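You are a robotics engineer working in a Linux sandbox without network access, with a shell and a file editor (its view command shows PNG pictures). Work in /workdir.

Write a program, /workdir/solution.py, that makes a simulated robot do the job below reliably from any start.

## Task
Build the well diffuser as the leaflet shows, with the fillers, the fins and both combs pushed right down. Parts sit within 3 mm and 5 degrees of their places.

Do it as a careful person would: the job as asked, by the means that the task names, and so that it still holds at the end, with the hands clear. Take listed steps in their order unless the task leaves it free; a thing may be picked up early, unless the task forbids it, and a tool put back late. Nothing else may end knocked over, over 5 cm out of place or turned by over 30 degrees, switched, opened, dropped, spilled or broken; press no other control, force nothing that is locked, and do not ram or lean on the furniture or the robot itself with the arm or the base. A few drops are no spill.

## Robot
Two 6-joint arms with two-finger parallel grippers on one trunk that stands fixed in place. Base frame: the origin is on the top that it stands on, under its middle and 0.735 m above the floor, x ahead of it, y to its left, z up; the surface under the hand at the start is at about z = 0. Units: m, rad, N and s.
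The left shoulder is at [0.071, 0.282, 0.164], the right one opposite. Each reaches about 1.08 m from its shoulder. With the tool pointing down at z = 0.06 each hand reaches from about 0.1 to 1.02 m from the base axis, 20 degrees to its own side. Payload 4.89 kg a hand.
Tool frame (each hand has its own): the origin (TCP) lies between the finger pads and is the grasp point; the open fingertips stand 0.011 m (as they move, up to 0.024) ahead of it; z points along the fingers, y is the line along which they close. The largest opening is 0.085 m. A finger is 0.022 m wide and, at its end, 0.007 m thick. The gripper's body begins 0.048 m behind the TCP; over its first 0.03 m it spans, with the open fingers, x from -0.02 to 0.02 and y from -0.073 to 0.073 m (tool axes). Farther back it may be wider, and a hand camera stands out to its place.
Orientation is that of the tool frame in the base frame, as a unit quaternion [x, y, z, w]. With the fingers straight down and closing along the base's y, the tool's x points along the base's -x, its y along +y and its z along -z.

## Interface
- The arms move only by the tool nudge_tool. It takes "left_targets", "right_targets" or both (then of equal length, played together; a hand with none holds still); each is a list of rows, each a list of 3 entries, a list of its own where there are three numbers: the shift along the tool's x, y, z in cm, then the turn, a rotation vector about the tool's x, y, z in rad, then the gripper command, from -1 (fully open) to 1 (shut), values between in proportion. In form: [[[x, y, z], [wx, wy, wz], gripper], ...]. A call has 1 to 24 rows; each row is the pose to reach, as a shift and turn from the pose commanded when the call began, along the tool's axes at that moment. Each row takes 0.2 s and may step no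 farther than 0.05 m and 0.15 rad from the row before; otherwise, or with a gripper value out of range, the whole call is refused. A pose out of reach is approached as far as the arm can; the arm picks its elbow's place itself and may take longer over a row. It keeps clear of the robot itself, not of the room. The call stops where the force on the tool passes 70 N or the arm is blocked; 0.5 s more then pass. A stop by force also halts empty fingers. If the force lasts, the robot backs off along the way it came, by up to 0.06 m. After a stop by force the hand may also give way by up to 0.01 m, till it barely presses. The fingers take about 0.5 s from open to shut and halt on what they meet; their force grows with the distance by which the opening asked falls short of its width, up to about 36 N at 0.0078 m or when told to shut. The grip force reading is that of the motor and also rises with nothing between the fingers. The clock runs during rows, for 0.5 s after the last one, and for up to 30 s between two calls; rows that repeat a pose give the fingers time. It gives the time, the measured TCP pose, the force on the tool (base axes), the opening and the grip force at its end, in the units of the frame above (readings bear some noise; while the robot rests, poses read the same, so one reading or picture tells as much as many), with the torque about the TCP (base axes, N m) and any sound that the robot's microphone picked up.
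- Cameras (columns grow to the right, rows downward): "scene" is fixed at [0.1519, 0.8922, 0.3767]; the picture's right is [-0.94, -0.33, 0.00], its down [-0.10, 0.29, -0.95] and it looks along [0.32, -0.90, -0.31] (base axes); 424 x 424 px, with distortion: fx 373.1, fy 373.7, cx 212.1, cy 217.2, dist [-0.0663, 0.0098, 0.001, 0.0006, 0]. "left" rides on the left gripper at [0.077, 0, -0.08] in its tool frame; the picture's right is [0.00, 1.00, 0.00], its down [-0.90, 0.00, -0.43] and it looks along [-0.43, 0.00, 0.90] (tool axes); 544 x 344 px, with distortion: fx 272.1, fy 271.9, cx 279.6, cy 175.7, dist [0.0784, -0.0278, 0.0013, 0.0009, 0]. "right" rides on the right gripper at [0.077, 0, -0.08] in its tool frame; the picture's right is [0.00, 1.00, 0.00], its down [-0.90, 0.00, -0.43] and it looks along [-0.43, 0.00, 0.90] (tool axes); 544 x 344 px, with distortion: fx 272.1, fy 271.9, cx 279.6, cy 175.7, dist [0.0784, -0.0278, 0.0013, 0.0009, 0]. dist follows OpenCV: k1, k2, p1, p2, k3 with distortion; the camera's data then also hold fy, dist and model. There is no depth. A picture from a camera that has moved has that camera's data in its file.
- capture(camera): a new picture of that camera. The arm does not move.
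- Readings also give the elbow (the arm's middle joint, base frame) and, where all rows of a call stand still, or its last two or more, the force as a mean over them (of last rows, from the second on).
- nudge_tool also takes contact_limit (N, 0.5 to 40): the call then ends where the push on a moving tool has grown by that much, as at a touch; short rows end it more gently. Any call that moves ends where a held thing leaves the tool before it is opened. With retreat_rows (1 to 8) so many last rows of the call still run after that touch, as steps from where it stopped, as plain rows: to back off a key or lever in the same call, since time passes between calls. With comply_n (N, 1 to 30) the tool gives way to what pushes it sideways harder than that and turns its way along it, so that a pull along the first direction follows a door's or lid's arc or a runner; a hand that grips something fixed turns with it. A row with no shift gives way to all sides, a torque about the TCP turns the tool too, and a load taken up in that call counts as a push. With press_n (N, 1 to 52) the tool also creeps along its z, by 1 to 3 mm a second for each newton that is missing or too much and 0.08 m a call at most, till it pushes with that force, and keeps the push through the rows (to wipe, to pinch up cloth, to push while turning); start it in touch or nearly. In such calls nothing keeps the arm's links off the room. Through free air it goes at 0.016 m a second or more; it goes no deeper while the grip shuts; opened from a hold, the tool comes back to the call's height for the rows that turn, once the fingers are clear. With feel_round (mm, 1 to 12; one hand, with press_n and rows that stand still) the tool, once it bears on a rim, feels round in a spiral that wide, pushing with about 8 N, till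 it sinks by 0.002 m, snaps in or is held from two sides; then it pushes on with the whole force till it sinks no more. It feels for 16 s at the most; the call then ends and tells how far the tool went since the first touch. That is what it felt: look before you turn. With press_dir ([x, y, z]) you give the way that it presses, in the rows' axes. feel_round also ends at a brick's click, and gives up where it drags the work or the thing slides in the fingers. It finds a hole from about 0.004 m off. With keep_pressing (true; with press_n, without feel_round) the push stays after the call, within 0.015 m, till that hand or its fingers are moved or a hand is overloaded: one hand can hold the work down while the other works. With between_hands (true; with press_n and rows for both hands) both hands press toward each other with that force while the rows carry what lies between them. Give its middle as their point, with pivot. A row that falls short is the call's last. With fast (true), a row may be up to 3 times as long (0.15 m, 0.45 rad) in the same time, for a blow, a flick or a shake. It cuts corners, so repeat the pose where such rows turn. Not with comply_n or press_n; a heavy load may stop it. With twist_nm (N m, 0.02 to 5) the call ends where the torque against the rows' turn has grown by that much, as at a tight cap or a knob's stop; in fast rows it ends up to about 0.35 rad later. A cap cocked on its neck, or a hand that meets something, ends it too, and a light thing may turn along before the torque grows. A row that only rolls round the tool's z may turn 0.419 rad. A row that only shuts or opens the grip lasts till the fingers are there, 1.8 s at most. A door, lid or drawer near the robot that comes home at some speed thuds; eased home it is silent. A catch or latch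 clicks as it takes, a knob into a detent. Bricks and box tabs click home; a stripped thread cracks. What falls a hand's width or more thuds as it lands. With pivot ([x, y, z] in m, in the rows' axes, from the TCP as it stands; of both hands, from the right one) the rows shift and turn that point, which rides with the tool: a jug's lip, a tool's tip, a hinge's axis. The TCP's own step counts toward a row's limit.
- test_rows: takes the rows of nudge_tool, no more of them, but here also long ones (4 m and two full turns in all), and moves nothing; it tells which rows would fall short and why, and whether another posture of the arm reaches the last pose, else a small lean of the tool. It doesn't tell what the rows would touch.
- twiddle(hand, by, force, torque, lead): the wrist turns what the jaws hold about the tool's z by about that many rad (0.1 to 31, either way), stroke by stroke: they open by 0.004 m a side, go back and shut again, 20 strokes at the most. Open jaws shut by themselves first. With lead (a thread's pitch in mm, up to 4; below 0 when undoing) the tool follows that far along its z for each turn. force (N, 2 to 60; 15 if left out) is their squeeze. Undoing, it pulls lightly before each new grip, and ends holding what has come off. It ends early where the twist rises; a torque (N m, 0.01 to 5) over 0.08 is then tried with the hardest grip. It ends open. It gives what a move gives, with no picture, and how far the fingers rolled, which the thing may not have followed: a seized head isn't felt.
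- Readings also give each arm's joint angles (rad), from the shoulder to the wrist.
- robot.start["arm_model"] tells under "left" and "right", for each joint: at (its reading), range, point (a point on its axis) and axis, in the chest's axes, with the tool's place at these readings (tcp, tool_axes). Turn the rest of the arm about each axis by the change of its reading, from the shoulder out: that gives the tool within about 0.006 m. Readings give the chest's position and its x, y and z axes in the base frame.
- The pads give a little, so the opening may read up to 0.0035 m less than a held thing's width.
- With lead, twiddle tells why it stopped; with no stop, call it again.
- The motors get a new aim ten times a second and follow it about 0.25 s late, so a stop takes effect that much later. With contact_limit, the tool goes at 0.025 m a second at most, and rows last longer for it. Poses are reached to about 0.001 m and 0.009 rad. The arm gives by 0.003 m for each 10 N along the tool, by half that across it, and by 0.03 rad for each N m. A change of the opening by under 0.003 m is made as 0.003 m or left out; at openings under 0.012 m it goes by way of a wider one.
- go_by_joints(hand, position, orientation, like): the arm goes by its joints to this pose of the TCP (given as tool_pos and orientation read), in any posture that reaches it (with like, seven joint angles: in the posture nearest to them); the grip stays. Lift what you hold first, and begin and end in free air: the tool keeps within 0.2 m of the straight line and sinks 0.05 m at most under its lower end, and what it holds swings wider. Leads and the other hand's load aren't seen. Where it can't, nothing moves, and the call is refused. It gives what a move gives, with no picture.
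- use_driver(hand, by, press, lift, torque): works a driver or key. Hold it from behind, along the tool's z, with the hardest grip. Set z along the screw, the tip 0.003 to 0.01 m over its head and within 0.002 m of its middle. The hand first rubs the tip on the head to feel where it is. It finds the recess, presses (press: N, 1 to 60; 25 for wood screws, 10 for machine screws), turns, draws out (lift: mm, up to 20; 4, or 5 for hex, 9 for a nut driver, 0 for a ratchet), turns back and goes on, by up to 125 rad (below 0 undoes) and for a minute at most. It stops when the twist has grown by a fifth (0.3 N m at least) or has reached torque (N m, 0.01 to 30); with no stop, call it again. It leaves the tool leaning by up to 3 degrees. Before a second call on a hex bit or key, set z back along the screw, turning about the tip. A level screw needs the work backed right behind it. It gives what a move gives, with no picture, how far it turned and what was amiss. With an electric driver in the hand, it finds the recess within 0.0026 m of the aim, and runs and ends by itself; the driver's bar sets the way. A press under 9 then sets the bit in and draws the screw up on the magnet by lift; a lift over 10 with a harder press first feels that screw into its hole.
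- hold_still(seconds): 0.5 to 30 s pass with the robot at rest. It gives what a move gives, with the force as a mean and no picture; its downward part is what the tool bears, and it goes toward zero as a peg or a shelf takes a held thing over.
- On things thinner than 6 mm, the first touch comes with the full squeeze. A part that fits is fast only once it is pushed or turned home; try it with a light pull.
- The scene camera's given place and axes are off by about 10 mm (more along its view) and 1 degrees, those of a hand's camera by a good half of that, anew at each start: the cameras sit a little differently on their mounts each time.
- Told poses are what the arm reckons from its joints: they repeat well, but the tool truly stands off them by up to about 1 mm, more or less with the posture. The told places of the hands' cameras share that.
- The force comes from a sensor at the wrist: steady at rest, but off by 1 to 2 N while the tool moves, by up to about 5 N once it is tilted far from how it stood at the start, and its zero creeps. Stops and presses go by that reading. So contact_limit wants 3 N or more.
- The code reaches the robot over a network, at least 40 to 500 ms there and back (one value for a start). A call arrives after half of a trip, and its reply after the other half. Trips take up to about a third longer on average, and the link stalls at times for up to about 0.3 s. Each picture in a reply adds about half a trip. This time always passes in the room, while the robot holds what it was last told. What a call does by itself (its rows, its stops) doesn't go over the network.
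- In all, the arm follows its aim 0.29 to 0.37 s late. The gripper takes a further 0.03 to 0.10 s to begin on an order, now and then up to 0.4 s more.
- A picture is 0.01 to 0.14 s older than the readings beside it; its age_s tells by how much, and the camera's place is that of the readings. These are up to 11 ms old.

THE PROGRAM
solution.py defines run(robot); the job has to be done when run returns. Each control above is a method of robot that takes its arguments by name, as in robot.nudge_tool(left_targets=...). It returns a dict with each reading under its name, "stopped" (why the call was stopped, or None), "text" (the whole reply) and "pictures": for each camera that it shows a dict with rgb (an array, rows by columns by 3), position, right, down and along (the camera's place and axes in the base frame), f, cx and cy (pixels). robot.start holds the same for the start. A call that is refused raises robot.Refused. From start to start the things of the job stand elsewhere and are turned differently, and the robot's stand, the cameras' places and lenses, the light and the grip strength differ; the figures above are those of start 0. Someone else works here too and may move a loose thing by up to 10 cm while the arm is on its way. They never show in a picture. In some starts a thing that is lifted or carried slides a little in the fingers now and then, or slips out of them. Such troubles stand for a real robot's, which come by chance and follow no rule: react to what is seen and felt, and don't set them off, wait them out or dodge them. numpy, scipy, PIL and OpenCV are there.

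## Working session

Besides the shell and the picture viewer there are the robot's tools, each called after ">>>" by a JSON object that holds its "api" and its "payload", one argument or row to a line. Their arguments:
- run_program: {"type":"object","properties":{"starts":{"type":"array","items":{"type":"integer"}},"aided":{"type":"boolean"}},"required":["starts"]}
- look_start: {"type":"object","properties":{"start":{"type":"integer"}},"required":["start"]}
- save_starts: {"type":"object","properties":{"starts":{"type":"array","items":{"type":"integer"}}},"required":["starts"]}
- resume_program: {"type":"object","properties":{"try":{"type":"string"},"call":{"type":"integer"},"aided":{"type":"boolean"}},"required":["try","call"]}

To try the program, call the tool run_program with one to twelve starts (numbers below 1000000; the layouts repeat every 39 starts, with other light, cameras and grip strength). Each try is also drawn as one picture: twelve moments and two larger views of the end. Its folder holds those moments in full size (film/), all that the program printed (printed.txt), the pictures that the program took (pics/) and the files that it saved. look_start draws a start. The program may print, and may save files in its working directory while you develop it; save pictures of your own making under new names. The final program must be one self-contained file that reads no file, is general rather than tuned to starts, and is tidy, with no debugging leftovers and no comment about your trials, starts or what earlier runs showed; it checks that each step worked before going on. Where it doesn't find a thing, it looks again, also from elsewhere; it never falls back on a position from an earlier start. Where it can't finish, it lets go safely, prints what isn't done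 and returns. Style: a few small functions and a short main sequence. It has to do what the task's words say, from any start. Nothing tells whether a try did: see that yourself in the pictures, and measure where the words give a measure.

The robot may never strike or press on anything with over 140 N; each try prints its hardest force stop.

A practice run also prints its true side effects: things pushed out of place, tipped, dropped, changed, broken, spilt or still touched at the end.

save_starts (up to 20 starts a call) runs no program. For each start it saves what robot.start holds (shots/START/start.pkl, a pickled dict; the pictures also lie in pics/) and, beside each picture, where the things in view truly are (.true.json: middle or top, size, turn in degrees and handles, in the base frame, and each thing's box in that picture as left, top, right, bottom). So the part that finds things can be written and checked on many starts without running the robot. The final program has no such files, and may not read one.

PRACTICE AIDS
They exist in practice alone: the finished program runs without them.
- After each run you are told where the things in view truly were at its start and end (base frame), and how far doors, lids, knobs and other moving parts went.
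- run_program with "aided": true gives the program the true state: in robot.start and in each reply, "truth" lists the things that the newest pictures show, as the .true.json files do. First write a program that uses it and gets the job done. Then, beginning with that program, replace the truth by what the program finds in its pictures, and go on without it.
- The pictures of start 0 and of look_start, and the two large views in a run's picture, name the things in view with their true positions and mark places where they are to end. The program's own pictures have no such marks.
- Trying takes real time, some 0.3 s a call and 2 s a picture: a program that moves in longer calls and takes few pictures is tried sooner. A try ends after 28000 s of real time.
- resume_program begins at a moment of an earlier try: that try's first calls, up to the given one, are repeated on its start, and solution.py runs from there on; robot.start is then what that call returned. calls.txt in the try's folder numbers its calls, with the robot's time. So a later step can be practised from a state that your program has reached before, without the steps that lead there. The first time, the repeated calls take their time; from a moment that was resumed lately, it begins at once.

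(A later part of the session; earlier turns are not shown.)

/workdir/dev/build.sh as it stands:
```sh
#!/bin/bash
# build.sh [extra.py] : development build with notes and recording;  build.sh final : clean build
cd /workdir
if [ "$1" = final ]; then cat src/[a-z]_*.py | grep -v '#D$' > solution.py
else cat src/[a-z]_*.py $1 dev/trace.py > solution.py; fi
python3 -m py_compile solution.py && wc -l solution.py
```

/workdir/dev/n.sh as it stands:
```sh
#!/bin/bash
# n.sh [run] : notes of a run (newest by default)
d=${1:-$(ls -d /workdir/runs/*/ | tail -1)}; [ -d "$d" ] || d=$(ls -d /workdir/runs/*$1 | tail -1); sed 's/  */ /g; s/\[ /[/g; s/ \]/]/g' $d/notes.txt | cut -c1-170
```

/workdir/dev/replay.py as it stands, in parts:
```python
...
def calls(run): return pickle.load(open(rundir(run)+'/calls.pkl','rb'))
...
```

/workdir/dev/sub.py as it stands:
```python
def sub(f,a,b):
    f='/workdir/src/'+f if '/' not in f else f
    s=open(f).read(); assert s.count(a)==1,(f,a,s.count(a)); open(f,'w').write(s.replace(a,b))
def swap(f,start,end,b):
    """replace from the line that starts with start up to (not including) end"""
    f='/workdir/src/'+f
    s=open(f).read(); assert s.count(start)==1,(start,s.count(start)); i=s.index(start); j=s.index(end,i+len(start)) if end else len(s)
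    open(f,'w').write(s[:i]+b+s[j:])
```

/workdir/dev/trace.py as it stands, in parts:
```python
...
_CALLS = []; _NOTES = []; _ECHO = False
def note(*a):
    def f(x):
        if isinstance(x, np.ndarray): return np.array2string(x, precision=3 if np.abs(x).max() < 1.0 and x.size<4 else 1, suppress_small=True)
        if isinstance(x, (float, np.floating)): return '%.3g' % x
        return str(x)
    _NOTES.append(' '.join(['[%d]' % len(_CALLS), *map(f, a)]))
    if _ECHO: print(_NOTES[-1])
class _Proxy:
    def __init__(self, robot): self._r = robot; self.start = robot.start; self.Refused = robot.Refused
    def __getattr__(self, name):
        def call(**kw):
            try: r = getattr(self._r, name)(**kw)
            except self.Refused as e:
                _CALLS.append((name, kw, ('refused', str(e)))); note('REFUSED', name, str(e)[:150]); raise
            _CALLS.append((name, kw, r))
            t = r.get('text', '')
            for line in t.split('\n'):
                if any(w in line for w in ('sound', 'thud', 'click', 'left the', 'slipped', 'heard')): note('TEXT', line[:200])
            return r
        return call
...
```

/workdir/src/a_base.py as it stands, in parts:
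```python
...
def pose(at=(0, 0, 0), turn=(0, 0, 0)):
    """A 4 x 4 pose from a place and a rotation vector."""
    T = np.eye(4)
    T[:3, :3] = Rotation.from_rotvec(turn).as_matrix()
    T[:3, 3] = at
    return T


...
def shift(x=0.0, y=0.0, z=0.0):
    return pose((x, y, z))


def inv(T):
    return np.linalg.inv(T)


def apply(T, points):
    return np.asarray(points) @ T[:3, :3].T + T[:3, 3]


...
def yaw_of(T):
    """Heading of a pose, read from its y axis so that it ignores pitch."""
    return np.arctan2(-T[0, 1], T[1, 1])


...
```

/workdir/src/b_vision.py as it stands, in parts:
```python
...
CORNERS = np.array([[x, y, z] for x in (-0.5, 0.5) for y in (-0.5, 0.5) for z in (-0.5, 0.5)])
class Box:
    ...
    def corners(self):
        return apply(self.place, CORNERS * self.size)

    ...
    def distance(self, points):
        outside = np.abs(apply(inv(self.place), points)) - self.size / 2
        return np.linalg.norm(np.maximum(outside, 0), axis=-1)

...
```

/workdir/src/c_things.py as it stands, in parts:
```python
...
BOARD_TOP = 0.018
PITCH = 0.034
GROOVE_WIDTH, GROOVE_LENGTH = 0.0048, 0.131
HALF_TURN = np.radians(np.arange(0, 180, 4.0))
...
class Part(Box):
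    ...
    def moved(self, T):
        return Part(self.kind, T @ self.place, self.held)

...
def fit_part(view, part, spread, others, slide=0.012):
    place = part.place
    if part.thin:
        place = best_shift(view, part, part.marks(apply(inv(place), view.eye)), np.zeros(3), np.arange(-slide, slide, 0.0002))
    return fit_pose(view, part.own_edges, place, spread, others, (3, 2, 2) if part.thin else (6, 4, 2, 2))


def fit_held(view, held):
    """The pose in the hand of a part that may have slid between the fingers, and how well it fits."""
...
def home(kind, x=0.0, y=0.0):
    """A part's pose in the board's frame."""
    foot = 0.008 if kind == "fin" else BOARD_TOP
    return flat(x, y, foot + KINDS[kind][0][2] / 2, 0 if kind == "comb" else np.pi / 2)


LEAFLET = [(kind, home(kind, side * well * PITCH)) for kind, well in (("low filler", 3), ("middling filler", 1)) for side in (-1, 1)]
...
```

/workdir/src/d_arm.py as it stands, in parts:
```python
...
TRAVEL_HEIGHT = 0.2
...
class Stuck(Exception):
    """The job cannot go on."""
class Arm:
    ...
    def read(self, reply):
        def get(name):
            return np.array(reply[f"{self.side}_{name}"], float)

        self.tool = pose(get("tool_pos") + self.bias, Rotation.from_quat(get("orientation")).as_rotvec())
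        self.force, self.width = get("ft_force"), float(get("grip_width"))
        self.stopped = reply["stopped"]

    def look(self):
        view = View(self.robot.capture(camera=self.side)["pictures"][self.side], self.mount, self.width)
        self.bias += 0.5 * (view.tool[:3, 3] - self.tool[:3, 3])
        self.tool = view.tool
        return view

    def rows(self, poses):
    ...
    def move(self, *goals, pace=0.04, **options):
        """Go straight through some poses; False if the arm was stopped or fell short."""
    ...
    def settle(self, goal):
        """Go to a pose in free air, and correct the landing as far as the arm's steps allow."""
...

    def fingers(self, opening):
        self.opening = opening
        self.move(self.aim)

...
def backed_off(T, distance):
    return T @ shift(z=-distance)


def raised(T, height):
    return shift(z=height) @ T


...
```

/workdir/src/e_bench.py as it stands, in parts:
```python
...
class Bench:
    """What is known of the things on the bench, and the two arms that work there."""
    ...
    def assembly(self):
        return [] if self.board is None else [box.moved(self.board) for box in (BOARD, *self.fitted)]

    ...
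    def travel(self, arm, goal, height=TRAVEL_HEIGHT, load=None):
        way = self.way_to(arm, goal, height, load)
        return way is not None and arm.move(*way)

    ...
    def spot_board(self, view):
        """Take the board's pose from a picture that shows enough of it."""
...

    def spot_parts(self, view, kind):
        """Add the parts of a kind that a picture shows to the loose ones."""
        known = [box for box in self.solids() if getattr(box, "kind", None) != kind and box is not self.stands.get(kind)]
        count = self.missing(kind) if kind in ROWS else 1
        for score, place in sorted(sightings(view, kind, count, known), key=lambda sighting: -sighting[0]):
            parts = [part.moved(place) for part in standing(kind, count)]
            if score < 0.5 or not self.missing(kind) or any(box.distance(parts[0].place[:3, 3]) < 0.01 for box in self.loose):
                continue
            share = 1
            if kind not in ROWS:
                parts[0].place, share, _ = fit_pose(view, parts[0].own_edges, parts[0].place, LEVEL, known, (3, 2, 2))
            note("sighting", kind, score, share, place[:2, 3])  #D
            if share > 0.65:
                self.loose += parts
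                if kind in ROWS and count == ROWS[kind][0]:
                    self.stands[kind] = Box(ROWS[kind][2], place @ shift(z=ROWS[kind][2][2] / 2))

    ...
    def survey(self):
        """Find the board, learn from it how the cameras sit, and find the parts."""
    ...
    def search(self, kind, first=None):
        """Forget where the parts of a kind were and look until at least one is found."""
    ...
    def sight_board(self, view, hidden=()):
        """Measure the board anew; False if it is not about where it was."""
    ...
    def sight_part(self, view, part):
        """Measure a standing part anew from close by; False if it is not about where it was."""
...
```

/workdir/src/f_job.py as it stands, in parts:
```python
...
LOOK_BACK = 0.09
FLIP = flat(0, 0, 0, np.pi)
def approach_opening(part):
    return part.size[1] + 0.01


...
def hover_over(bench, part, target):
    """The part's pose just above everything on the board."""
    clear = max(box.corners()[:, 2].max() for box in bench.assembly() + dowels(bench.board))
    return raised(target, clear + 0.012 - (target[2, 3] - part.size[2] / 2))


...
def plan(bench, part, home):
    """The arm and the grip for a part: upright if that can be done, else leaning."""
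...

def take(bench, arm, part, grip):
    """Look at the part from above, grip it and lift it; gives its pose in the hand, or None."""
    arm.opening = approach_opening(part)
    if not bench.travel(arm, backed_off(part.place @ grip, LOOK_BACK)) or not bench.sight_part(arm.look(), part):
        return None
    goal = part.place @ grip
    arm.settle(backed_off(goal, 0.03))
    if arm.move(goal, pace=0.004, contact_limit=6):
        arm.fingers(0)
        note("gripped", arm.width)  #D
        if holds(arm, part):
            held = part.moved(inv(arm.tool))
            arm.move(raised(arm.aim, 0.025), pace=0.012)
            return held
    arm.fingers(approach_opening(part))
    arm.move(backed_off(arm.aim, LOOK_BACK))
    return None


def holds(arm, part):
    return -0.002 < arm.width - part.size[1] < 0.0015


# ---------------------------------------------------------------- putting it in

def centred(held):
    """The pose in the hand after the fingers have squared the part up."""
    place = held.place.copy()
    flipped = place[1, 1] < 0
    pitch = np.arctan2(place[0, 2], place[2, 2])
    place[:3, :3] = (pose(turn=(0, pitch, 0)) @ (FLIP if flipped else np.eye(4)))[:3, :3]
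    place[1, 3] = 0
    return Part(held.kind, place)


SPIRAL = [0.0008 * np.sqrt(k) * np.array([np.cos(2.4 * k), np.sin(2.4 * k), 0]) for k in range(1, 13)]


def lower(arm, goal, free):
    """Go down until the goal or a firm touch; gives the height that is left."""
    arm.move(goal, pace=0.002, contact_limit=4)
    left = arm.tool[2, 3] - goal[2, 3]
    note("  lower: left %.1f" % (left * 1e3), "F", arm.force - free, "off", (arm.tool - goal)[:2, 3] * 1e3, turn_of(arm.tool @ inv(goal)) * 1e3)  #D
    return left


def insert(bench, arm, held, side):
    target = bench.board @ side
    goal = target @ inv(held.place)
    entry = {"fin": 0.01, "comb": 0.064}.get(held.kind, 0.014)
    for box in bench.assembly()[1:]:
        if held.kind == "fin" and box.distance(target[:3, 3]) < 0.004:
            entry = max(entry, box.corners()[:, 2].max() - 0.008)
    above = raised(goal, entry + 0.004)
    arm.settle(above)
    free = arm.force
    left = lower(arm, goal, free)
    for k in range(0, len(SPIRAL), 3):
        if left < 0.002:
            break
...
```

>>> {"api": "resume_program", "payload": {
  "try": "017_start7",
  "call": 159
}}

```text
start 7: the program ran to its end; ended at 456 s after 125 calls; force stops 0; side effects: well fin8 is still touched; picture: runs/021_start7/film.png
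truly, at the start (base frame, m): grooved backboard middle [0.291, -0.005, 0.016], turned 94.0 degrees; low well filler middle [0.134, -0.13, 0.012], turned -73.0 degrees; low well filler middle [0.226, -0.256, 0.012], turned -105.0 degrees; middling well filler middle [0.257, -0.333, 0.018], turned 91.0 degrees; middling well filler middle [0.475, -0.303, 0.018], turned 176.0 degrees; high well filler middle [0.365, -0.231, 0.024], turned -82.0 degrees; plywood fin middle [0.3, 0.429, 0.045], turned -6.0 degrees; plywood fin middle [0.297, 0.401, 0.045], turned -6.0 degrees; plywood fin middle [0.295, 0.374, 0.045], turned -6.0 degrees; plywood fin middle [0.292, 0.346, 0.045], turned -6.0 degrees; plywood fin middle [0.289, 0.318, 0.045], turned -6.0 degrees; plywood fin middle [0.287, 0.29, 0.045], turned -6.0 degrees; plywood fin middle [0.284, 0.262, 0.045], turned -6.0 degrees; plywood fin middle [0.281, 0.234, 0.045], turned -6.0 degrees; walnut comb middle [0.368, -0.425, 0.04], turned -21.0 degrees; walnut comb middle [0.355, -0.458, 0.04], turned -21.0 degrees
truly, at the end (base frame, m): grooved backboard middle [0.288, -0.006, 0.016], turned 94.0 degrees; low well filler middle [0.294, -0.108, 0.03], turned -86.0 degrees; low well filler middle [0.282, 0.096, 0.03], turned -86.0 degrees; middling well filler middle [0.29, -0.04, 0.036], turned 94.0 degrees; middling well filler middle [0.285, 0.028, 0.036], turned 93.0 degrees; high well filler middle [0.288, -0.006, 0.042], turned -86.0 degrees; plywood fin middle [0.3, 0.429, 0.045], turned -6.0 degrees; plywood fin middle [0.297, 0.401, 0.045], turned -6.0 degrees; plywood fin middle [0.295, 0.374, 0.045], turned -6.0 degrees; plywood fin middle [0.292, 0.346, 0.045], turned -6.0 degrees; plywood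 fin middle [0.289, 0.318, 0.045], turned -6.0 degrees; plywood fin middle [0.287, 0.29, 0.045], turned -6.0 degrees; plywood fin middle [0.284, 0.262, 0.045], turned -6.0 degrees; plywood fin middle [0.291, -0.057, 0.104], turned 3.0 degrees; walnut comb middle [0.368, -0.425, 0.04], turned -21.0 degrees; walnut comb middle [0.355, -0.458, 0.04], turned -21.0 degrees
```

```bash
cd /workdir; dev/n.sh | grep -v "gripped"| cut -c1-100 | head -120
```

```text
[5] part fin 0.759 0.951 [0.2 0.1 3.6] [-0.369 0.673] -7.69
[13] == groove 0 (0, 0, 0)
[13] held 0.816 change [1. 0.2 1.7] [-0. 9.9 0.] +- [0.2 0.8 3.4 0.]
[13] board 0.813 [0.1 0.1 1.4] [-0.1 -1.1] -3.92
[15] down False off [-0.323 0.345 0.484] F [-0.841 -0.541 0.3]
[16] sway False off [-0.291 0.136 0.449] F [0.5 -0.2 1.]
[17] level False off [-0.2 0.5 1.4] F [0.2 -0.7 1.4]
[18] press False off [0.7 0.7 3.8] F [2.9 -1.5 8.1]
[23] == groove 0 (1.5, 0, 0)
[23] held 0.895 change [-0.067 0.04 -0.357] [-0. 5. -0.] +- [0.2 0.8 3.3 0.]
[23] board 0.864 [0.1 0.1 1.6] [-0.048 0.184] -2.27
[26] down False off [-0.121 0.328 0.444] F [0.1 -0.007 0.7]
[27] sway False off [-0.435 0.149 0.244] F [-0.014 -0.2 -0.1]
[28] level False off [-0.14 0.297 0.413] F [0.7 -0.3 1.9]
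[29] press False off [0.5 0.6 3.3] F [2.8 -0.9 7.8]
[34] == groove 0 (-1.5, 0, 0)
[34] held 0.921 change [-0.067 0.004 -0.364] [-0. 0.808 -0.] +- [0.2 0.7 3.2 0.]
[34] board 0.886 [0.1 0.2 1.7] [-0.297 0.924] -5.27
[36] down False off [-0.577 0.465 0.398] F [0.145 0.692 0.4]
[37] sway False off [-0.174 0.493 -0.302] F [-0.438 -0.573 -0.1]
[38] level False off [0.164 0.559 0.677] F [0.9 0.3 1.7]
[39] press False off [1.2 0.7 3.2] F [3.9 -0.4 7.3]
[44] == groove 0 (0, 1, 0)
[44] held 0.868 change [-0.066 0.019 -0.564] [0. 3.2 -0.] +- [0.2 1.1 4.5 0.]
[44] board 0.821 [0.1 0.1 1.6] [-0.066 -0.487] 4.44
[46] down False off [-0.259 0.405 0.057] F [0.241 0.585 0.8]
[47] sway False off [-0.378 0.053 0.258] F [0.5 -1.1 0.6]
[48] level False off [0.181 0.061 -0.063] F [0.213 0.186 0.9]
[49] press False off [0.2 0.3 2.6] F [4. -1. 6.7]
[54] == groove 0 (0, -1, 0)
[54] held 0.895 change [0.159 -0.024 0.55] [0. 3.7 -0.] +- [0.2 0.7 3.3 0.]
[54] board 0.892 [0.1 0.1 1.3] [-0.334 0.087] -2.16
[56] down False off [-0.164 0.61 0.145] F [0.612 0.159 0.4]
[57] sway False off [-0.463 0.63 0.445] F [0.147 0.692 0.7]
[58] level False off [-0.266 0.918 0.089] F [0.399 -0.027 0.5]
[59] press False off [0.2 1.5 3.] F [2.7 -0.5 6.8]
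[64] == groove 0 (0, 0, 12)
[64] held 0.789 change [0.041 -0.009 0.062] [-0. 2.4 -0.] +- [0.2 0.8 3.4 0.]
[64] board 0.838 [0.1 0.1 1.5] [0.242 -0.032] 0.393
[66] down False off [-0.603 0.161 0.072] F [0.69 -0.155 0.7]
[67] sway False off [-0.267 0.589 0.672] F [0.3 -1.4 0.2]
[68] level False off [-0.466 0.273 0.556] F [1.2 -0.3 1.4]
[69] press False off [-0.2 0.8 3.3] F [4.7 -1.5 7.8]
[74] == groove 3 (0, 0, 0)
[74] held 0.974 change [0.071 -0.001 0.214] [0. 2.9 0.] +- [0.2 0.8 3.5 0.]
[74] board 0.959 [0.112 0.073 0.863] [-0.051 0.033] 0.234
[76] down False off [-0.853 0.685 0.613] F [0.24 0.585 0.3]
[77] sway False off [-0.544 -0.335 -0.219] F [-0.159 0.612 -0.4]
[78] level True off [-0.2 0.5 6.1] F [0.8 0.5 1.3]
[78] press True off [0.8 0.5 9.1] F [0.8 0.5 1.3]
[83] == groove 3 (0, 1, 0)
[83] held 0.974 change [0. 0.007 -0.018] [-0. -0.777 0.] +- [0.2 0.9 3.7 0.]
[83] board 0.955 [0.1 0.1 1.1] [-0.306 -0.15] -0.382
[86] down False off [-0.32 0.146 0.294] F [-0.22 -0.286 0.9]
[87] sway False off [-0.299 0.008 0.028] F [-0.5 -1.5 1.2]
[88] level True off [-0.2 -0.3 6.1] F [-0.4 -0.4 1.5]
[88] press True off [0.8 -0.3 9.1] F [-0.4 -0.4 1.5]
[93] == groove 3 (0, -1, 0)
[93] held 0.842 change [-0.3 -0. -1.4] [0. -24.5 0.] +- [0.2 1.1 4.3 0.]
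[93] board 0.972 [0.1 0.1 1.] [0.209 0.442] -0.31
[98] down False off [0.012 0.307 -0.592] F [0.206 0.086 0.1]
[99] sway False off [0.417 0.442 0.308] F [0.2 1.4 0.1]
[100] level False off [0. 0.8 4.3] F [1.1 -0.9 10.4]
[101] press False off [1. 1. 7.3] F [6.1 -0.8 18.3]
[106] == groove 3 (0, 0, 12)
[106] held 0.895 change [0.016 -0.037 0.094] [0. 3.5 -0.] +- [0.3 1.1 4.5 0.]
[106] board 0.944 [0.089 0.075 0.845] [-0.065 -0.026] -0.313
[109] down False off [-0.243 0.208 -0.553] F [0.438 0.467 0.]
[110] sway False off [-0.214 -0.697 0.047] F [0.422 0.268 -0.1]
[111] level True off [-0.2 0.3 4.6] F [0.2 0.1 1.5]
[111] press True off [0.8 0.3 7.6] F [0.2 0.1 1.5]
[116] == groove 2 (1, 1, -10)
[116] held 0.895 change [-0.051 0.011 -0.394] [-0. 2.4 -0.] +- [0.2 0.8 3.5 0.]
[116] board 0.916 [0.094 0.083 0.973] [-0.077 0.078] -0.102
[120] down False off [0.596 0.205 -0.442] F [0.528 0.471 0.3]
[121] sway False off [0.592 0.01 -0.241] F [0.4 -1.2 -0.1]
[122] level False off [-0.045 -0.2 0.422] F [1.1 -0.6 1.5]
[123] press False off [0.9 -0.1 3.2] F [4.6 -1.5 8.7]
```

```bash
cd /workdir/dev; python3 - <<'E'
from sub import *
swap('f_job.py','def take(',None,'''def holds(arm, part):
    return -0.002 < arm.width - part.size[1] < 0.0015


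def squared(held):
    """A part's pose in the hand once the fingers have centred it."""
    place = pose((held.place[0, 3], 0, held.place[2, 3]), (0, np.arctan2(held.place[0, 2], held.place[2, 2]), 0))
    return Part(held.kind, place @ FLIP if held.place[1, 1] < 0 else place)


def let_go(arm, part):
    arm.fingers(approach_opening(part))
    arm.move(backed_off(arm.aim, LOOK_BACK))


def take(bench, arm, part, grip):
    """Look at the part from above, grip it and lift it; gives its pose in the hand, or None."""
    arm.opening = approach_opening(part)
    if not bench.travel(arm, backed_off(part.place @ grip, LOOK_BACK)) or not bench.sight_part(arm.look(), part):
        return None
    goal = part.place @ grip
    arm.settle(backed_off(goal, 0.03))
    if arm.move(goal, pace=0.004, contact_limit=7):
        arm.fingers(0)
        note("gripped", arm.width)  #D
        if holds(arm, part):
            held = squared(part.moved(inv(arm.tool)))
            bench.loose.remove(part)
            arm.move(raised(arm.aim, 0.025), pace=0.012)
            return held
    let_go(arm, part)
    return None


# ---------------------------------------------------------------- putting it in

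def carry(bench, arm, held, side):
    """Bring a part over its place and measure both; gives its pose in the hand, or None if it is gone."""
    for _ in range(4):
        board = bench.board
        hover = hover_over(bench, held, board @ side) @ inv(held.place)
        if not bench.travel(arm, hover @ shift(-0.008), 0.15 if np.linalg.norm((arm.tool - hover)[:2, 3]) < 0.03 else TRAVEL_HEIGHT, held):
            raise Stuck(f"the {held.kind} cannot be carried to the board")
        view = arm.look()
        if not holds(arm, held):
            return None
        if not bench.sight_board(view, [held.moved(view.tool)]):
            bench.find_board(arm, held)
        elif np.abs(apply(board @ side, CORNERS * held.size) - apply(bench.board @ side, CORNERS * held.size)).max() < 0.003:
            truth(arm, held)  #D
            return fit_held(view, held)[0]
    raise Stuck("the board does not stay in sight")


def feed_fin(bench, arm, held, target):
    """Lower a fin past its filler, one corner first; slide that corner to the groove's end and level the fin."""
    def at(along, aside, height, tilt=0.04):
        corner = shift(held.size[0] / 2, 0, -held.size[2] / 2)
        return target @ shift(along, aside, height - GROOVE_FLOOR) @ corner @ pose(turn=(0, tilt, 0)) @ inv(held.place @ corner)

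    fillers = [box for box in bench.assembly()[1:] if not box.thin]
    guide = min(fillers, key=lambda box: box.distance(target[:3, 3] + (0, 0, 0.015)) + 9 * box.distance(target[:3, 3] - (0, 0, 0.015)))
    top, away = guide.corners()[:, 2].max(), -0.002 * np.sign(apply(inv(target), guide.place[:3, 3])[1])
    sway = [at(-0.003, 0.0012 * (-1) ** k, BOARD_TOP - 0.001 * k) for k in range(4)]
    arm.settle(at(-0.003, away, top + 0.004))
    return (arm.move(at(-0.003, away, top - 0.009), at(-0.003, 0, top - 0.009), at(-0.003, 0, 0.019), pace=0.003, contact_limit=10)
            and arm.move(*sway, at(-0.003, 0, 0.015), pace=0.0009, contact_limit=12)
            and arm.move(at(0.0015, 0, 0.015), at(0.0015, 0, 0.015, 0), at(0.001, 0, 0.012, 0), pace=0.0012, contact_limit=12))


def insert(bench, arm, held, target):
    """Lower a held part into its place and push it home; False if it stays too high."""
    goal = target @ inv(held.place)
    if held.kind == "fin":
        fed = feed_fin(bench, arm, held, target)
        note("  fed", fed, "left %.1f" % ((arm.tool - goal)[2, 3] * 1e3))  #D
        if not fed:
            return False
    else:
        arm.settle(raised(goal, 0.069 if held.thin else 0.019))
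    arm.move(goal, pace=0.002, contact_limit=7)
    note("  lowered", arm.stopped is not None, "off", (arm.tool - goal)[:3, 3] * 1e3, arm.force)  #D
    if (arm.tool - goal)[2, 3] > 0.004 and held.kind != "fin":
        arm.push(10, feel_round=4)
        note("  felt", arm.stopped, "off", (arm.tool - goal)[:3, 3] * 1e3, arm.force)  #D
    if (arm.tool - goal)[2, 3] < 0.004:
        arm.push(11)
        note("  pushed", arm.stopped, "off", (arm.tool - goal)[:3, 3] * 1e3, arm.force)  #D
    return (arm.tool - goal)[2, 3] < 0.0025


def put(bench, arm, held, side):
    """Carry a part to its place, push it home and let go; False if it was lost on the way."""
    for _ in range(4):
        found = carry(bench, arm, held, side)
        if found is None:
            return False
        held = found
        if insert(bench, arm, held, bench.board @ side):
            let_go(arm, held)
            return True
        arm.move(raised(arm.aim, hover_over(bench, held, bench.board @ side)[2, 3] - (arm.aim @ held.place)[2, 3]), pace=0.008)
    raise Stuck(f"a {held.kind} does not go in")


def sits(bench, view, kind, side):
    """Whether a picture shows a part in its place."""
    bench.sight_board(view, [Part(kind, bench.board @ side)])
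    part = Part(kind, bench.board @ side)
    place, share, _ = fit_part(view, part, (0.002, 0.002, 1e-6, 1e-6, 1e-6, 0.01), bench.assembly()[1:], 0.006)
    note("check", share, (inv(part.place) @ place)[:2, 3] * 1e3, yaw_of(inv(part.place) @ place) * 1e3)  #D
    return share > 0.4 and np.linalg.norm((place - part.place)[:2, 3]) < 0.0025


def install(bench, kind, home):
    """Bring a part of this kind to its place, starting anew after a mishap."""
    for _ in range(5):
        if not any(part.kind == kind for part in bench.loose):
            bench.search(kind)
        part = min((part for part in bench.loose if part.kind == kind),
                   key=lambda part: np.linalg.norm((part.place - bench.board)[:2, 3]))
        arm, grip, side = plan(bench, part, home)
        note("==", kind, arm.side, "at", part.place[:2, 3], "grip", grip[:3, 3], grip[0, 2])  #D
        held = take(bench, arm, part, grip)
        if held is None:
            bench.search(kind, part.place[:3, 3])
        elif not put(bench, arm, held, side):
            raise Stuck("dropped")
        elif sits(bench, arm.look(), kind, side):
            bench.fitted.append(Part(kind, home))
            return
        else:
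            bench.loose.append(Part(kind, bench.board @ side))
    raise Stuck(f"a {kind} could not be put in")


def run(robot):
    bench = Bench(robot)
    try:
        bench.survey()
        for kind, home in LEAFLET:
            install(bench, kind, home)
    except Stuck as why:
        print("Not finished:", why)
''')
sub('c_things.py','GROOVE_WIDTH, GROOVE_LENGTH = 0.0048, 0.131','GROOVE_WIDTH, GROOVE_LENGTH, GROOVE_FLOOR = 0.0048, 0.131, 0.008')
sub('c_things.py','foot = 0.008 if','foot = GROOVE_FLOOR if')
sub('d_arm.py','''    def fingers(self, opening):''','''    def push(self, force, **options):
        """Press straight down with some force."""
        down = -self.aim[2, :3]
        self.read(self.robot.nudge_tool(**self.rows([self.aim] * 6), press_n=force, press_dir=down.tolist(), **options))
        note("   ", [line for line in _CALLS[-1][2]["text"].split("\\n") if ":" not in line[:22]][:2])  #D
        self.aim = self.tool

    def fingers(self, opening):''')
sub('e_bench.py','''    def spot_parts(''','''    def find_board(self, arm, load=None):
        """Look for the board from higher up, round where it was."""
        for height in (0.3, 0.4):
            above = raised(arm.aim, max(height - arm.aim[2, 3], 0))
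            if self.travel(arm, above, height, load) and self.spot_board(arm.look()):
                return
        raise Stuck("the board is lost from sight")

    def spot_parts(''')
s=open('trace.py').read()
if 'def truth' not in s: open('trace.py','w').write(s.replace('class _Proxy','''def truth(arm, held):
    T = [t for t in _CALLS[-1][2].get('truth', []) if held.kind.split()[-1] in t['name']]
    if T:
        t = min(T, key=lambda t: np.linalg.norm(t['centre'] - arm.tool[:3, 3])); P = arm.tool @ held.place
        note('true in hand', apply(inv(P), t['centre']) * 1e3, 'tilt', t['tilt'])
class _Proxy'''))
E
./build.sh
```

```text
1122 solution.py
```

>>> {"api": "run_program", "payload": {
  "starts": [7],
  "aided": true
}}

```text
start 7: the program ran to its end; ended at 220 s after 156 calls; force stops 0; side effects: none; picture: runs/022_start7/film.png
truly, at the start (base frame, m): grooved backboard middle [0.291, -0.005, 0.016], turned 94.0 degrees; low well filler middle [0.134, -0.13, 0.012], turned -73.0 degrees; low well filler middle [0.226, -0.256, 0.012], turned -105.0 degrees; middling well filler middle [0.257, -0.333, 0.018], turned 91.0 degrees; middling well filler middle [0.475, -0.303, 0.018], turned 176.0 degrees; high well filler middle [0.365, -0.231, 0.024], turned -82.0 degrees; plywood fin middle [0.3, 0.429, 0.045], turned -6.0 degrees; plywood fin middle [0.297, 0.401, 0.045], turned -6.0 degrees; plywood fin middle [0.295, 0.374, 0.045], turned -6.0 degrees; plywood fin middle [0.292, 0.346, 0.045], turned -6.0 degrees; plywood fin middle [0.289, 0.318, 0.045], turned -6.0 degrees; plywood fin middle [0.287, 0.29, 0.045], turned -6.0 degrees; plywood fin middle [0.284, 0.262, 0.045], turned -6.0 degrees; plywood fin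 middle [0.281, 0.234, 0.045], turned -6.0 degrees; walnut comb middle [0.368, -0.425, 0.04], turned -21.0 degrees; walnut comb middle [0.355, -0.458, 0.04], turned -21.0 degrees
truly, at the end (base frame, m): grooved backboard middle [0.29, -0.006, 0.016], turned 94.0 degrees; low well filler middle [0.298, -0.107, 0.03], turned -86.0 degrees; low well filler middle [0.283, 0.096, 0.03], turned -86.0 degrees; middling well filler middle [0.293, -0.039, 0.036], turned 94.0 degrees; middling well filler middle [0.288, 0.028, 0.036], turned 94.0 degrees; high well filler middle [0.34, -0.189, 0.024], turned 95.0 degrees; plywood fin middle [0.3, 0.429, 0.045], turned -6.0 degrees; plywood fin middle [0.297, 0.401, 0.045], turned -6.0 degrees; plywood fin middle [0.295, 0.374, 0.045], turned -6.0 degrees; plywood fin middle [0.292, 0.346, 0.045], turned -6.0 degrees; plywood fin middle [0.289, 0.318, 0.045], turned -6.0 degrees; plywood fin middle [0.287, 0.29, 0.045], turned -6.0 degrees; plywood fin middle [0.284, 0.262, 0.045], turned -6.0 degrees; plywood fin middle [0.281, 0.234, 0.045], turned -6.0 degrees; walnut comb middle [0.368, -0.425, 0.04], turned -21.0 degrees; walnut comb middle [0.355, -0.458, 0.04], turned -21.0 degrees
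Not finished: the high filler cannot be carried to the board
```

```bash
cd /workdir; dev/n.sh | sed -n '/== /,$p' | grep -v "gripped\|\] board\|\] part"| cut -c1-150 | head -150
```

```text
[53] == low filler right at [0.135 -0.13] grip [-0. 0. 0.019] 1.22e-16
[65] true in hand [1.2 -0.1 -0.2] tilt 0
[65] held 0.794 change [0.7 0.5 -1.] [-0. -11.4 -0.] +- [0.3 0.6 8.6 0.]
[69] lowered False off [0.449 0.507 0.056] [-0.5 -0.1 -0.2]
[70] ["right joints allow a turn about the tool's z of: [2.443, -3.491]"]
[70] pushed None off [0.5 0.5 -1.1] [-0.7 -2.4 10.7]
[73] check 0.747 [0.103 0.231] 3.84
[79] == low filler right at [0.226 -0.257] grip [-0.03 0. 0.019] -1.22e-16
[91] true in hand [-0.887 -0.642 -0.003] tilt 0
[91] held 0.66 change [-0.17 -0.305 -0.017] [0. -25.7 -0.] +- [0.2 0.8 17.9 0.]
[93] lowered False off [-0.345 0.016 0.114] [-0.2 0.7 2.4]
[94] ["right joints allow a turn about the tool's z of: [2.094, -3.84]"]
[94] pushed None off [-0.445 0.116 0.014] [-1.9 -1.3 10.5]
[97] check 0.672 [-0.213 -0.178] -4.21
[101] == middling filler right at [0.257 -0.334] grip [0.041 0. 0.024] -0.479
[114] true in hand [0.9 0.2 -1.3] tilt 2
[114] held 1 change [0.235 0.399 -0.922] [-0. -30. 0.] +- [0.1 0.8 38.3 0.]
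[117] lowered False off [-0.073 -0.054 0.093] [-1.3 0.3 -1.5]
[118] ["right joints allow a turn about the tool's z of: [2.618, -3.316]"]
[118] pushed None off [0.3 0. -1.1] [-4.2 -1.2 11.4]
[121] check 0.697 [-0.249 0.791] 1.17
[123] == middling filler right at [0.473 -0.304] grip [-0. 0. 0.021] 1.22e-16
[135] true in hand [1.1 0.2 -0.4] tilt 0
[135] held 0.813 change [1. 0.6 -1.4] [0. -7.5 -0.] +- [0.2 0.3 5.1 0.]
[138] lowered False off [-0.384 -0.357 -0.381] [-0.5 -0.1 -0.5]
[139] ["right joints allow a turn about the tool's z of: [2.269, -3.665]"]
[139] pushed None off [-0.2 -0.3 -1.4] [-2.7 -2.2 10.2]
[142] check 0.64 [-0.023 0.343] 0.925
[144] == high filler right at [0.364 -0.231] grip [-0. 0. 0.037] 1.22e-16
[156] TEXT stopped in row 8 (right hand): the held thing left the tool; the commanded pose is now the measured one
[156] move ended stopped in row 8 (right hand): the held thing left the tool; the commanded pose is now the measured one [-0. -0. 0.]
```

```bash
cd /workdir/dev; python3 - <<'E'
from sub import *
sub('d_arm.py','''        note("   ", [line for line in _CALLS[-1][2]["text"].split("\\n") if ":" not in line[:22]][:2])  #D
''','''        if options: note("   ", _CALLS[-1][2]["text"][-300:])  #D
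''')
sub('f_job.py','''        if not bench.travel(arm, hover @ shift(-0.008), 0.15 if np.linalg.norm((arm.tool - hover)[:2, 3]) < 0.03 else TRAVEL_HEIGHT, held):
            raise Stuck(f"the {held.kind} cannot be carried to the board")
        view = arm.look()
        if not holds(arm, held):
            return None
''','''        there = bench.travel(arm, hover @ shift(-0.008), 0.15 if np.linalg.norm((arm.tool - hover)[:2, 3]) < 0.03 else TRAVEL_HEIGHT, held)
        view = arm.look()
        if not holds(arm, held):
            return None
        if not there:
            raise Stuck(f"the {held.kind} cannot be carried to the board")
''')
E
./build.sh; cat > s.sh <<'E'
#!/bin/bash
# s.sh N : short digest of all runs of batch N
for d in /workdir/runs/$1_*/; do echo "$(basename $d): $(grep -c '\] check' $d/notes.txt) checks, $(wc -l < $d/calls.txt) calls; $(tr '\n' ' ' < $d/printed.txt | tail -c 200)"; done
E
chmod +x s.sh
```

```text
1123 solution.py
```

>>> {"api": "run_program", "payload": {
  "starts": [0,4,5,9],
  "aided": true
}}

```text
start 0: the program ran to its end; ended at 636 s after 359 calls; force stops 0; side effects: none; picture: runs/023_start0/film.png
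truly, at the start (base frame, m): grooved backboard middle [0.314, -0.067, 0.016], turned -178.0 degrees; low well filler middle [0.164, -0.188, 0.012], turned -96.0 degrees; low well filler middle [0.228, -0.257, 0.012], turned -88.0 degrees; middling well filler middle [0.218, -0.32, 0.018], turned -100.0 degrees; middling well filler middle [0.405, -0.218, 0.018], turned -109.0 degrees; high well filler middle [0.393, -0.31, 0.024], turned -109.0 degrees; plywood fin middle [0.34, 0.425, 0.045], turned 13.0 degrees; plywood fin middle [0.347, 0.397, 0.045], turned 13.0 degrees; plywood fin middle [0.353, 0.37, 0.045], turned 13.0 degrees; plywood fin middle [0.359, 0.343, 0.045], turned 13.0 degrees; plywood fin middle [0.366, 0.316, 0.045], turned 13.0 degrees; plywood fin middle [0.372, 0.288, 0.045], turned 13.0 degrees; plywood fin middle [0.379, 0.261, 0.045], turned 13.0 degrees; plywood fin middle [0.385, 0.234, 0.045], turned 13.0 degrees; walnut comb middle [0.378, -0.399, 0.04], turned 10.0 degrees; walnut comb middle [0.384, -0.435, 0.04], turned 10.0 degrees
truly, at the end (base frame, m): grooved backboard middle [0.315, -0.067, 0.016], turned -178.0 degrees; low well filler middle [0.417, -0.063, 0.03], turned 2.0 degrees; plywood fin middle [0.34, 0.425, 0.045], turned 13.0 degrees; plywood fin middle [0.347, 0.397, 0.045], turned 13.0 degrees; plywood fin middle [0.353, 0.37, 0.045], turned 13.0 degrees; walnut comb middle [0.378, -0.399, 0.04], turned 10.0 degrees; walnut comb middle [0.384, -0.435, 0.04], turned 10.0 degrees; one-inch tile block middle [0.348, 0.796, 0.013], turned -104.0 degrees; two-inch tile block middle [0.335, 0.713, 0.025], turned -97.0 degrees; three-inch tile block middle [0.413, 0.706, 0.038], turned -96.0 degrees; doweled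 backer middle [0.44, 0.96, 0.013], turned -97.0 degrees; four-inch tile block middle [0.498, 0.697, 0.051], turned -89.0 degrees; two-inch tile block middle [0.503, 0.775, 0.025], turned -103.0 degrees
Not finished: no fin was found

start 4: the program ran to its end; ended at 842 s after 541 calls; force stops 0; side effects: none; picture: runs/023_start4/film.png
truly, at the start (base frame, m): grooved backboard middle [0.214, 0.017, 0.016], turned -168.0 degrees; low well filler middle [0.099, -0.13, 0.012], turned -85.0 degrees; middling well filler middle [0.012, -0.281, 0.018], turned 101.0 degrees; middling well filler middle [0.347, -0.198, 0.018], turned 72.0 degrees; high well filler middle [0.316, -0.318, 0.024], turned -97.0 degrees; plywood fin middle [0.332, 0.414, 0.045], turned -4.0 degrees; plywood fin middle [0.33, 0.386, 0.045], turned -4.0 degrees; plywood fin middle [0.328, 0.358, 0.045], turned -4.0 degrees; plywood fin middle [0.326, 0.331, 0.045], turned -4.0 degrees; plywood fin middle [0.324, 0.303, 0.045], turned -4.0 degrees; plywood fin middle [0.322, 0.275, 0.045], turned -4.0 degrees; plywood fin middle [0.32, 0.247, 0.045], turned -4.0 degrees; plywood fin middle [0.318, 0.219, 0.045], turned -4.0 degrees; walnut comb middle [0.364, -0.398, 0.04], turned -13.0 degrees; walnut comb middle [0.356, -0.433, 0.04], turned -13.0 degrees; leaflet middle [0.55, -0.078, 0.133], turned -98.0 degrees
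truly, at the end (base frame, m): grooved backboard middle [0.215, 0.019, 0.016], turned -168.0 degrees; high well filler middle [0.215, 0.018, 0.042], turned 12.0 degrees; plywood fin middle [0.331, 0.044, 0.045], turned -78.0 degrees; plywood fin middle [0.298, 0.036, 0.045], turned -78.0 degrees; plywood fin middle [0.265, 0.029, 0.045], turned -78.0 degrees; plywood fin middle [0.232, 0.022, 0.045], turned -78.0 degrees; plywood fin middle [0.198, 0.015, 0.045], turned -78.0 degrees; plywood fin middle [0.165, 0.008, 0.045], turned -78.0 degrees; plywood fin middle [0.132, 0.001, 0.045], turned -78.0 degrees; plywood fin middle [0.099, -0.007, 0.045], turned -78.0 degrees; walnut comb middle [0.226, -0.034, 0.05], turned 12.0 degrees; walnut comb middle [0.356, -0.433, 0.04], turned -13.0 degrees; one-inch tile block middle [0.297, 0.796, 0.013], turned -104.0 degrees; three-inch tile block middle [0.363, 0.706, 0.038], turned -95.0 degrees; four-inch tile block middle [0.448, 0.698, 0.051], turned -89.0 degrees; two-inch tile block middle [0.453, 0.775, 0.025], turned -103.0 degrees
Not finished: no comb was found

start 5: the program ran to its end; ended at 301 s after 190 calls; force stops 0; side effects: none; picture: runs/023_start5/film.png
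truly, at the start (base frame, m): grooved backboard middle [0.249, 0.091, 0.016], turned 27.0 degrees; low well filler middle [0.296, -0.091, 0.012], turned -90.0 degrees; middling well filler middle [0.382, -0.18, 0.018], turned -180.0 degrees; high well filler middle [0.482, -0.199, 0.024], turned 178.0 degrees; plywood fin middle [0.482, 0.462, 0.045], turned -8.0 degrees; plywood fin middle [0.478, 0.434, 0.045], turned -8.0 degrees; plywood fin middle [0.474, 0.406, 0.045], turned -8.0 degrees; plywood fin middle [0.47, 0.379, 0.045], turned -8.0 degrees; plywood fin middle [0.466, 0.351, 0.045], turned -8.0 degrees; plywood fin middle [0.462, 0.323, 0.045], turned -8.0 degrees; plywood fin middle [0.458, 0.295, 0.045], turned -8.0 degrees; plywood fin middle [0.454, 0.268, 0.045], turned -8.0 degrees; walnut comb middle [0.318, -0.335, 0.04], turned -12.0 degrees; walnut comb middle [0.311, -0.37, 0.04], turned -12.0 degrees; leaflet middle [0.667, 0.054, 0.133], turned -97.0 degrees; slotted fin holder middle [0.468, 0.365, 0.013], turned -98.0 degrees
truly, at the end (base frame, m): grooved backboard middle [0.251, 0.089, 0.016], turned 26.0 degrees; low well filler middle [0.16, 0.044, 0.03], turned 27.0 degrees; low well filler middle [0.342, 0.135, 0.03], turned 26.0 degrees; middling well filler middle [0.22, 0.074, 0.036], turned 27.0 degrees; middling well filler middle [0.282, 0.104, 0.036], turned -153.0 degrees; high well filler middle [0.251, 0.089, 0.042], turned -154.0 degrees; plywood fin middle [0.478, 0.434, 0.045], turned -8.0 degrees; plywood fin middle [0.474, 0.406, 0.045], turned -8.0 degrees; plywood fin middle [0.47, 0.379, 0.045], turned -8.0 degrees; plywood fin middle [0.466, 0.351, 0.045], turned -8.0 degrees; plywood fin middle [0.462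, 0.323, 0.045], turned -8.0 degrees; plywood fin middle [0.458, 0.295, 0.045], turned -8.0 degrees; plywood fin middle [0.453, 0.268, 0.045], turned -8.0 degrees; walnut comb middle [0.318, -0.335, 0.04], turned -12.0 degrees; walnut comb middle [0.311, -0.37, 0.04], turned -12.0 degrees; leaflet middle [0.553, -0.945, 0.133], turned -97.0 degrees
Not finished: dropped

start 9: the program ran to its end; ended at 853 s after 480 calls; force stops 0; side effects: well comb2 is still touched; picture: runs/023_start9/film.png
truly, at the start (base frame, m): grooved backboard middle [0.333, -0.001, 0.016], turned -86.0 degrees; middling well filler middle [0.21, -0.321, 0.018], turned -85.0 degrees; middling well filler middle [0.355, -0.21, 0.018], turned -101.0 degrees; high well filler middle [0.397, -0.285, 0.024], turned -80.0 degrees; plywood fin middle [0.389, 0.403, 0.045], turned 19.0 degrees; plywood fin middle [0.398, 0.377, 0.045], turned 19.0 degrees; plywood fin middle [0.408, 0.351, 0.045], turned 19.0 degrees; plywood fin middle [0.417, 0.324, 0.045], turned 19.0 degrees; plywood fin middle [0.426, 0.298, 0.045], turned 19.0 degrees; plywood fin middle [0.436, 0.271, 0.045], turned 19.0 degrees; plywood fin middle [0.445, 0.245, 0.045], turned 19.0 degrees; plywood fin middle [0.454, 0.219, 0.045], turned 19.0 degrees; walnut comb middle [0.304, -0.419, 0.04], turned 25.0 degrees; walnut comb middle [0.319, -0.452, 0.04], turned 25.0 degrees; leaflet middle [0.598, -0.096, 0.133], turned -96.0 degrees; slotted fin holder middle [0.422, 0.311, 0.013], turned -71.0 degrees
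truly, at the end (base frame, m): grooved backboard middle [0.339, -0.006, 0.016], turned -87.0 degrees; low well filler middle [0.344, -0.108, 0.03], turned -87.0 degrees; low well filler middle [0.333, 0.096, 0.03], turned -87.0 degrees; middling well filler middle [0.337, 0.028, 0.036], turned -87.0 degrees; middling well filler middle [0.341, -0.04, 0.036], turned -87.0 degrees; high well filler middle [0.339, -0.006, 0.042], turned -87.0 degrees; plywood fin middle [0.332, 0.113, 0.045], turned 3.0 degrees; plywood fin middle [0.334, 0.079, 0.045], turned 3.0 degrees; plywood fin middle [0.336, 0.045, 0.045], turned 3.0 degrees; plywood fin middle [0.338, 0.011, 0.045], turned 3.0 degrees; plywood fin middle [0.34, -0.023, 0.045], turned 3.0 degrees; plywood fin middle [0.341, -0.057, 0.045], turned 3.0 degrees; plywood fin middle [0.343, -0.091, 0.045], turned 3.0 degrees; plywood fin middle [0.345, -0.125, 0.045], turned 3.0 degrees; walnut comb middle [0.393, -0.003, 0.05], turned -87.0 degrees; walnut comb middle [0.283, -0.003, 0.122], turned -87.0 degrees
Not finished: a comb does not go in
```

```bash
cd /workdir; dev/n.sh 023_start0 | tail -22 | cut -c1-130; echo; dev/n.sh 023_start4 | sed -n '/== comb/,$p' | head -32| cut -c1-130; echo; dev/n.sh 023_start9 | sed -n '/== comb/,$p' | grep -v "\] board" | head -32| cut -c1-230
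```

```text
[266] gripped 0.004
[270] board 0.905 [0.1 0.1 1.4] [-0.005 0.119] 0.815
[270] true in hand [-1.1 -1. 0.5] tilt 0
[270] held 0.621 change [1.3 -0.5 -6.3] [0. 9.6 -0.] +- [1.5 6.8 14.6 0.]
[275] fed True left 3.2
[276] lowered False off [0.111 -0.447 0.267] [2.3 -4.3 0.7]
[277] pushed None off [0.5 -0.8 -6.5] [1.1 -3.7 9.7]
[280] board 0.884 [0.1 0.1 1.5] [0.025 0.186] 0.19
[280] check 0.941 [-0.184 -0.72] 0.0363
[282] == fin left at [0.36 0.342] grip [-0.016 0. 0.047] 1.22e-16
[285] part fin 0.779 0.971 [0.2 0.2 7.] [0.643 -0.132] 2.8
[290] gripped 0.004
[294] board 0.772 [0.1 0.1 1.7] [-0.076 0.036] -0.783
[294] true in hand [-0.184 -0.783 -0.295] tilt 0
[294] held 0.627 change [-1. -0.6 -3.1] [0. 122.9 -0.] +- [0.4 1.3 5.5 0.]
[301] fed True left 4.2
[302] lowered False off [-0.1 -0.5 2.2] [0.3 -0.5 4.6]
[303] pushed None off [0.3 -0.9 1.7] [0.8 -2.4 9.4]
[306] board 0.859 [0.2 0.1 1.2] [0.201 -0.31] -0.44
[306] check 0.735 [-4.2 -0.6] 0.168
[311] == fin right at [0.332 -0.068] grip [0.016 -0. 0.047] -1.22e-16
[315] part fin 0.235 0.725 [0.3 0.2 6.7] [0.983 0.052] -0.013

[470] == comb right at [0.368 -0.398] grip [0.068 -0. 0.036] -1.22e-16
[473] part comb 0.729 0.931 [0.2 0.1 1.3] [5.6 1.5] -2.85
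[479] gripped 0.0061
[483] board 0.708 [0.1 0.3 2.5] [0.273 0.643] -0.325
[483] true in hand [-1.9 0.2 -0.2] tilt 0
[483] held 0.741 change [2.9 -0.3 2.6] [0. 53.7 -0.] +- [1.5 4.6 43.1 0.]
[485] lowered True off [-0.6 -0.1 35.9] [-0.7 -0.1 0.6]
[486] he right tool went since the first touch: [-0.0036, -0.0021, -0.0342]
chest position: [0.0001, 0.0001, 0.1639]
chest axes: [[1.0, 0.0, 0.0], [0.0, 1.0, 0.0], [0.0, 0.0, 1.0]]
stopped in row 6 (right hand): it sank and bears again, or is held from two sides; the commanded pose is now the measured one
[486] felt stopped in row 6 (right hand): it sank and bears again, or is held from two sides; the commanded pose is now the measur
[487] pushed None off [-3.9 -2. 1.4] [-0.9 -1.3 10.4]
[490] board 0.906 [0.2 0.2 1.9] [0.85 -0.574] 1.46
[490] check 0.786 [2.7 0.5] 4.62
[492] == comb right at [0.226 -0.033] grip [0.068 -0. 0.036] -1.22e-16
[495] part comb 0.201 0.304 [33.3 0.4 2.3] [16.9 10.2] 28.6
[538] move ended stopped in row 14 (right hand): the arm was blocked (hand on something outside); the commanded pose is now the me

[395] == comb right at [0.304 -0.418] grip [0.068 -0. 0.036] -1.22e-16
[398] part comb 0.708 0.869 [0.2 0.1 1.1] [1.5 -0.5] 9.47
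[404] gripped 0.006
[409] true in hand [-2.9 0.4 -0.7] tilt 0
[409] held 0.731 change [5.7 -0. 3.] [-0. 83.1 -0.] +- [1.9 6.1 56.5 0.]
[411] lowered True off [-0.9 0.4 35.5] [0.2 -0.5 0.8]
[412] 3, 1.637, -1.066]
right_elbow: [0.1099, -0.379, 0.584]
right joints allow a turn about the tool's z of: [4.014, -1.92]
the right tool went since the first touch: [0.0002, 0.0002, -0.0009]
chest position: [-0.0001, 0.0002, 0.1641]
chest axes: [[1.0, 0.0, 0.0001], [0.0, 1.0, 0.0], [-0.0001, 0.0, 1.0]]
[412] felt None off [-0.4 0.7 34.3] [-2.3 -0.9 7.5]
[416] true in hand [-7.8 0.2 -3.2] tilt 0
[416] held 0.719 change [-7.4 0. -2.2] [0. -8.4 -0.] +- [0.2 3.1 3.8 0.]
[421] lowered False off [0.208 0.285 0.471] [-0.6 0.8 0.6]
[422] pushed None off [0.408 0.285 0.371] [-2.5 -1.3 10.2]
[425] check 0.927 [-0.782 0.117] -2.02
[429] == comb right at [0.319 -0.451] grip [0.068 -0. 0.036] -1.22e-16
[433] part comb 0.692 0.831 [0.2 0.1 1.7] [2. -0.8] 8.33
[439] gripped 0.006
[444] true in hand [-1.7 0.8 -6.2] tilt 5
[444] held 0.794 change [5.1 -0.1 1.8] [0. -11.2 0.] +- [0.3 2.5 6.7 0.]
[448] lowered True off [-0.1 0. 34.1] [-0.2 0.2 0.]
[449] 2.211, 1.566, -0.93]
right_elbow: [0.038, -0.429, 0.588]
right joints allow a turn about the tool's z of: [4.014, -2.094]
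the right tool went since the first touch: [0.0, 0.0007, -0.0009]
chest position: [-0.0001, 0.0002, 0.1641]
chest axes: [[1.0, 0.0, 0.0001], [0.0, 1.0, 0.0], [-0.0001, 0.0, 1.0]]
[449] felt None off [-0.2 0.8 33.2] [3. -3.6 6.2]
[453] true in hand [-8.7 0.9 -1.2] tilt 0
```

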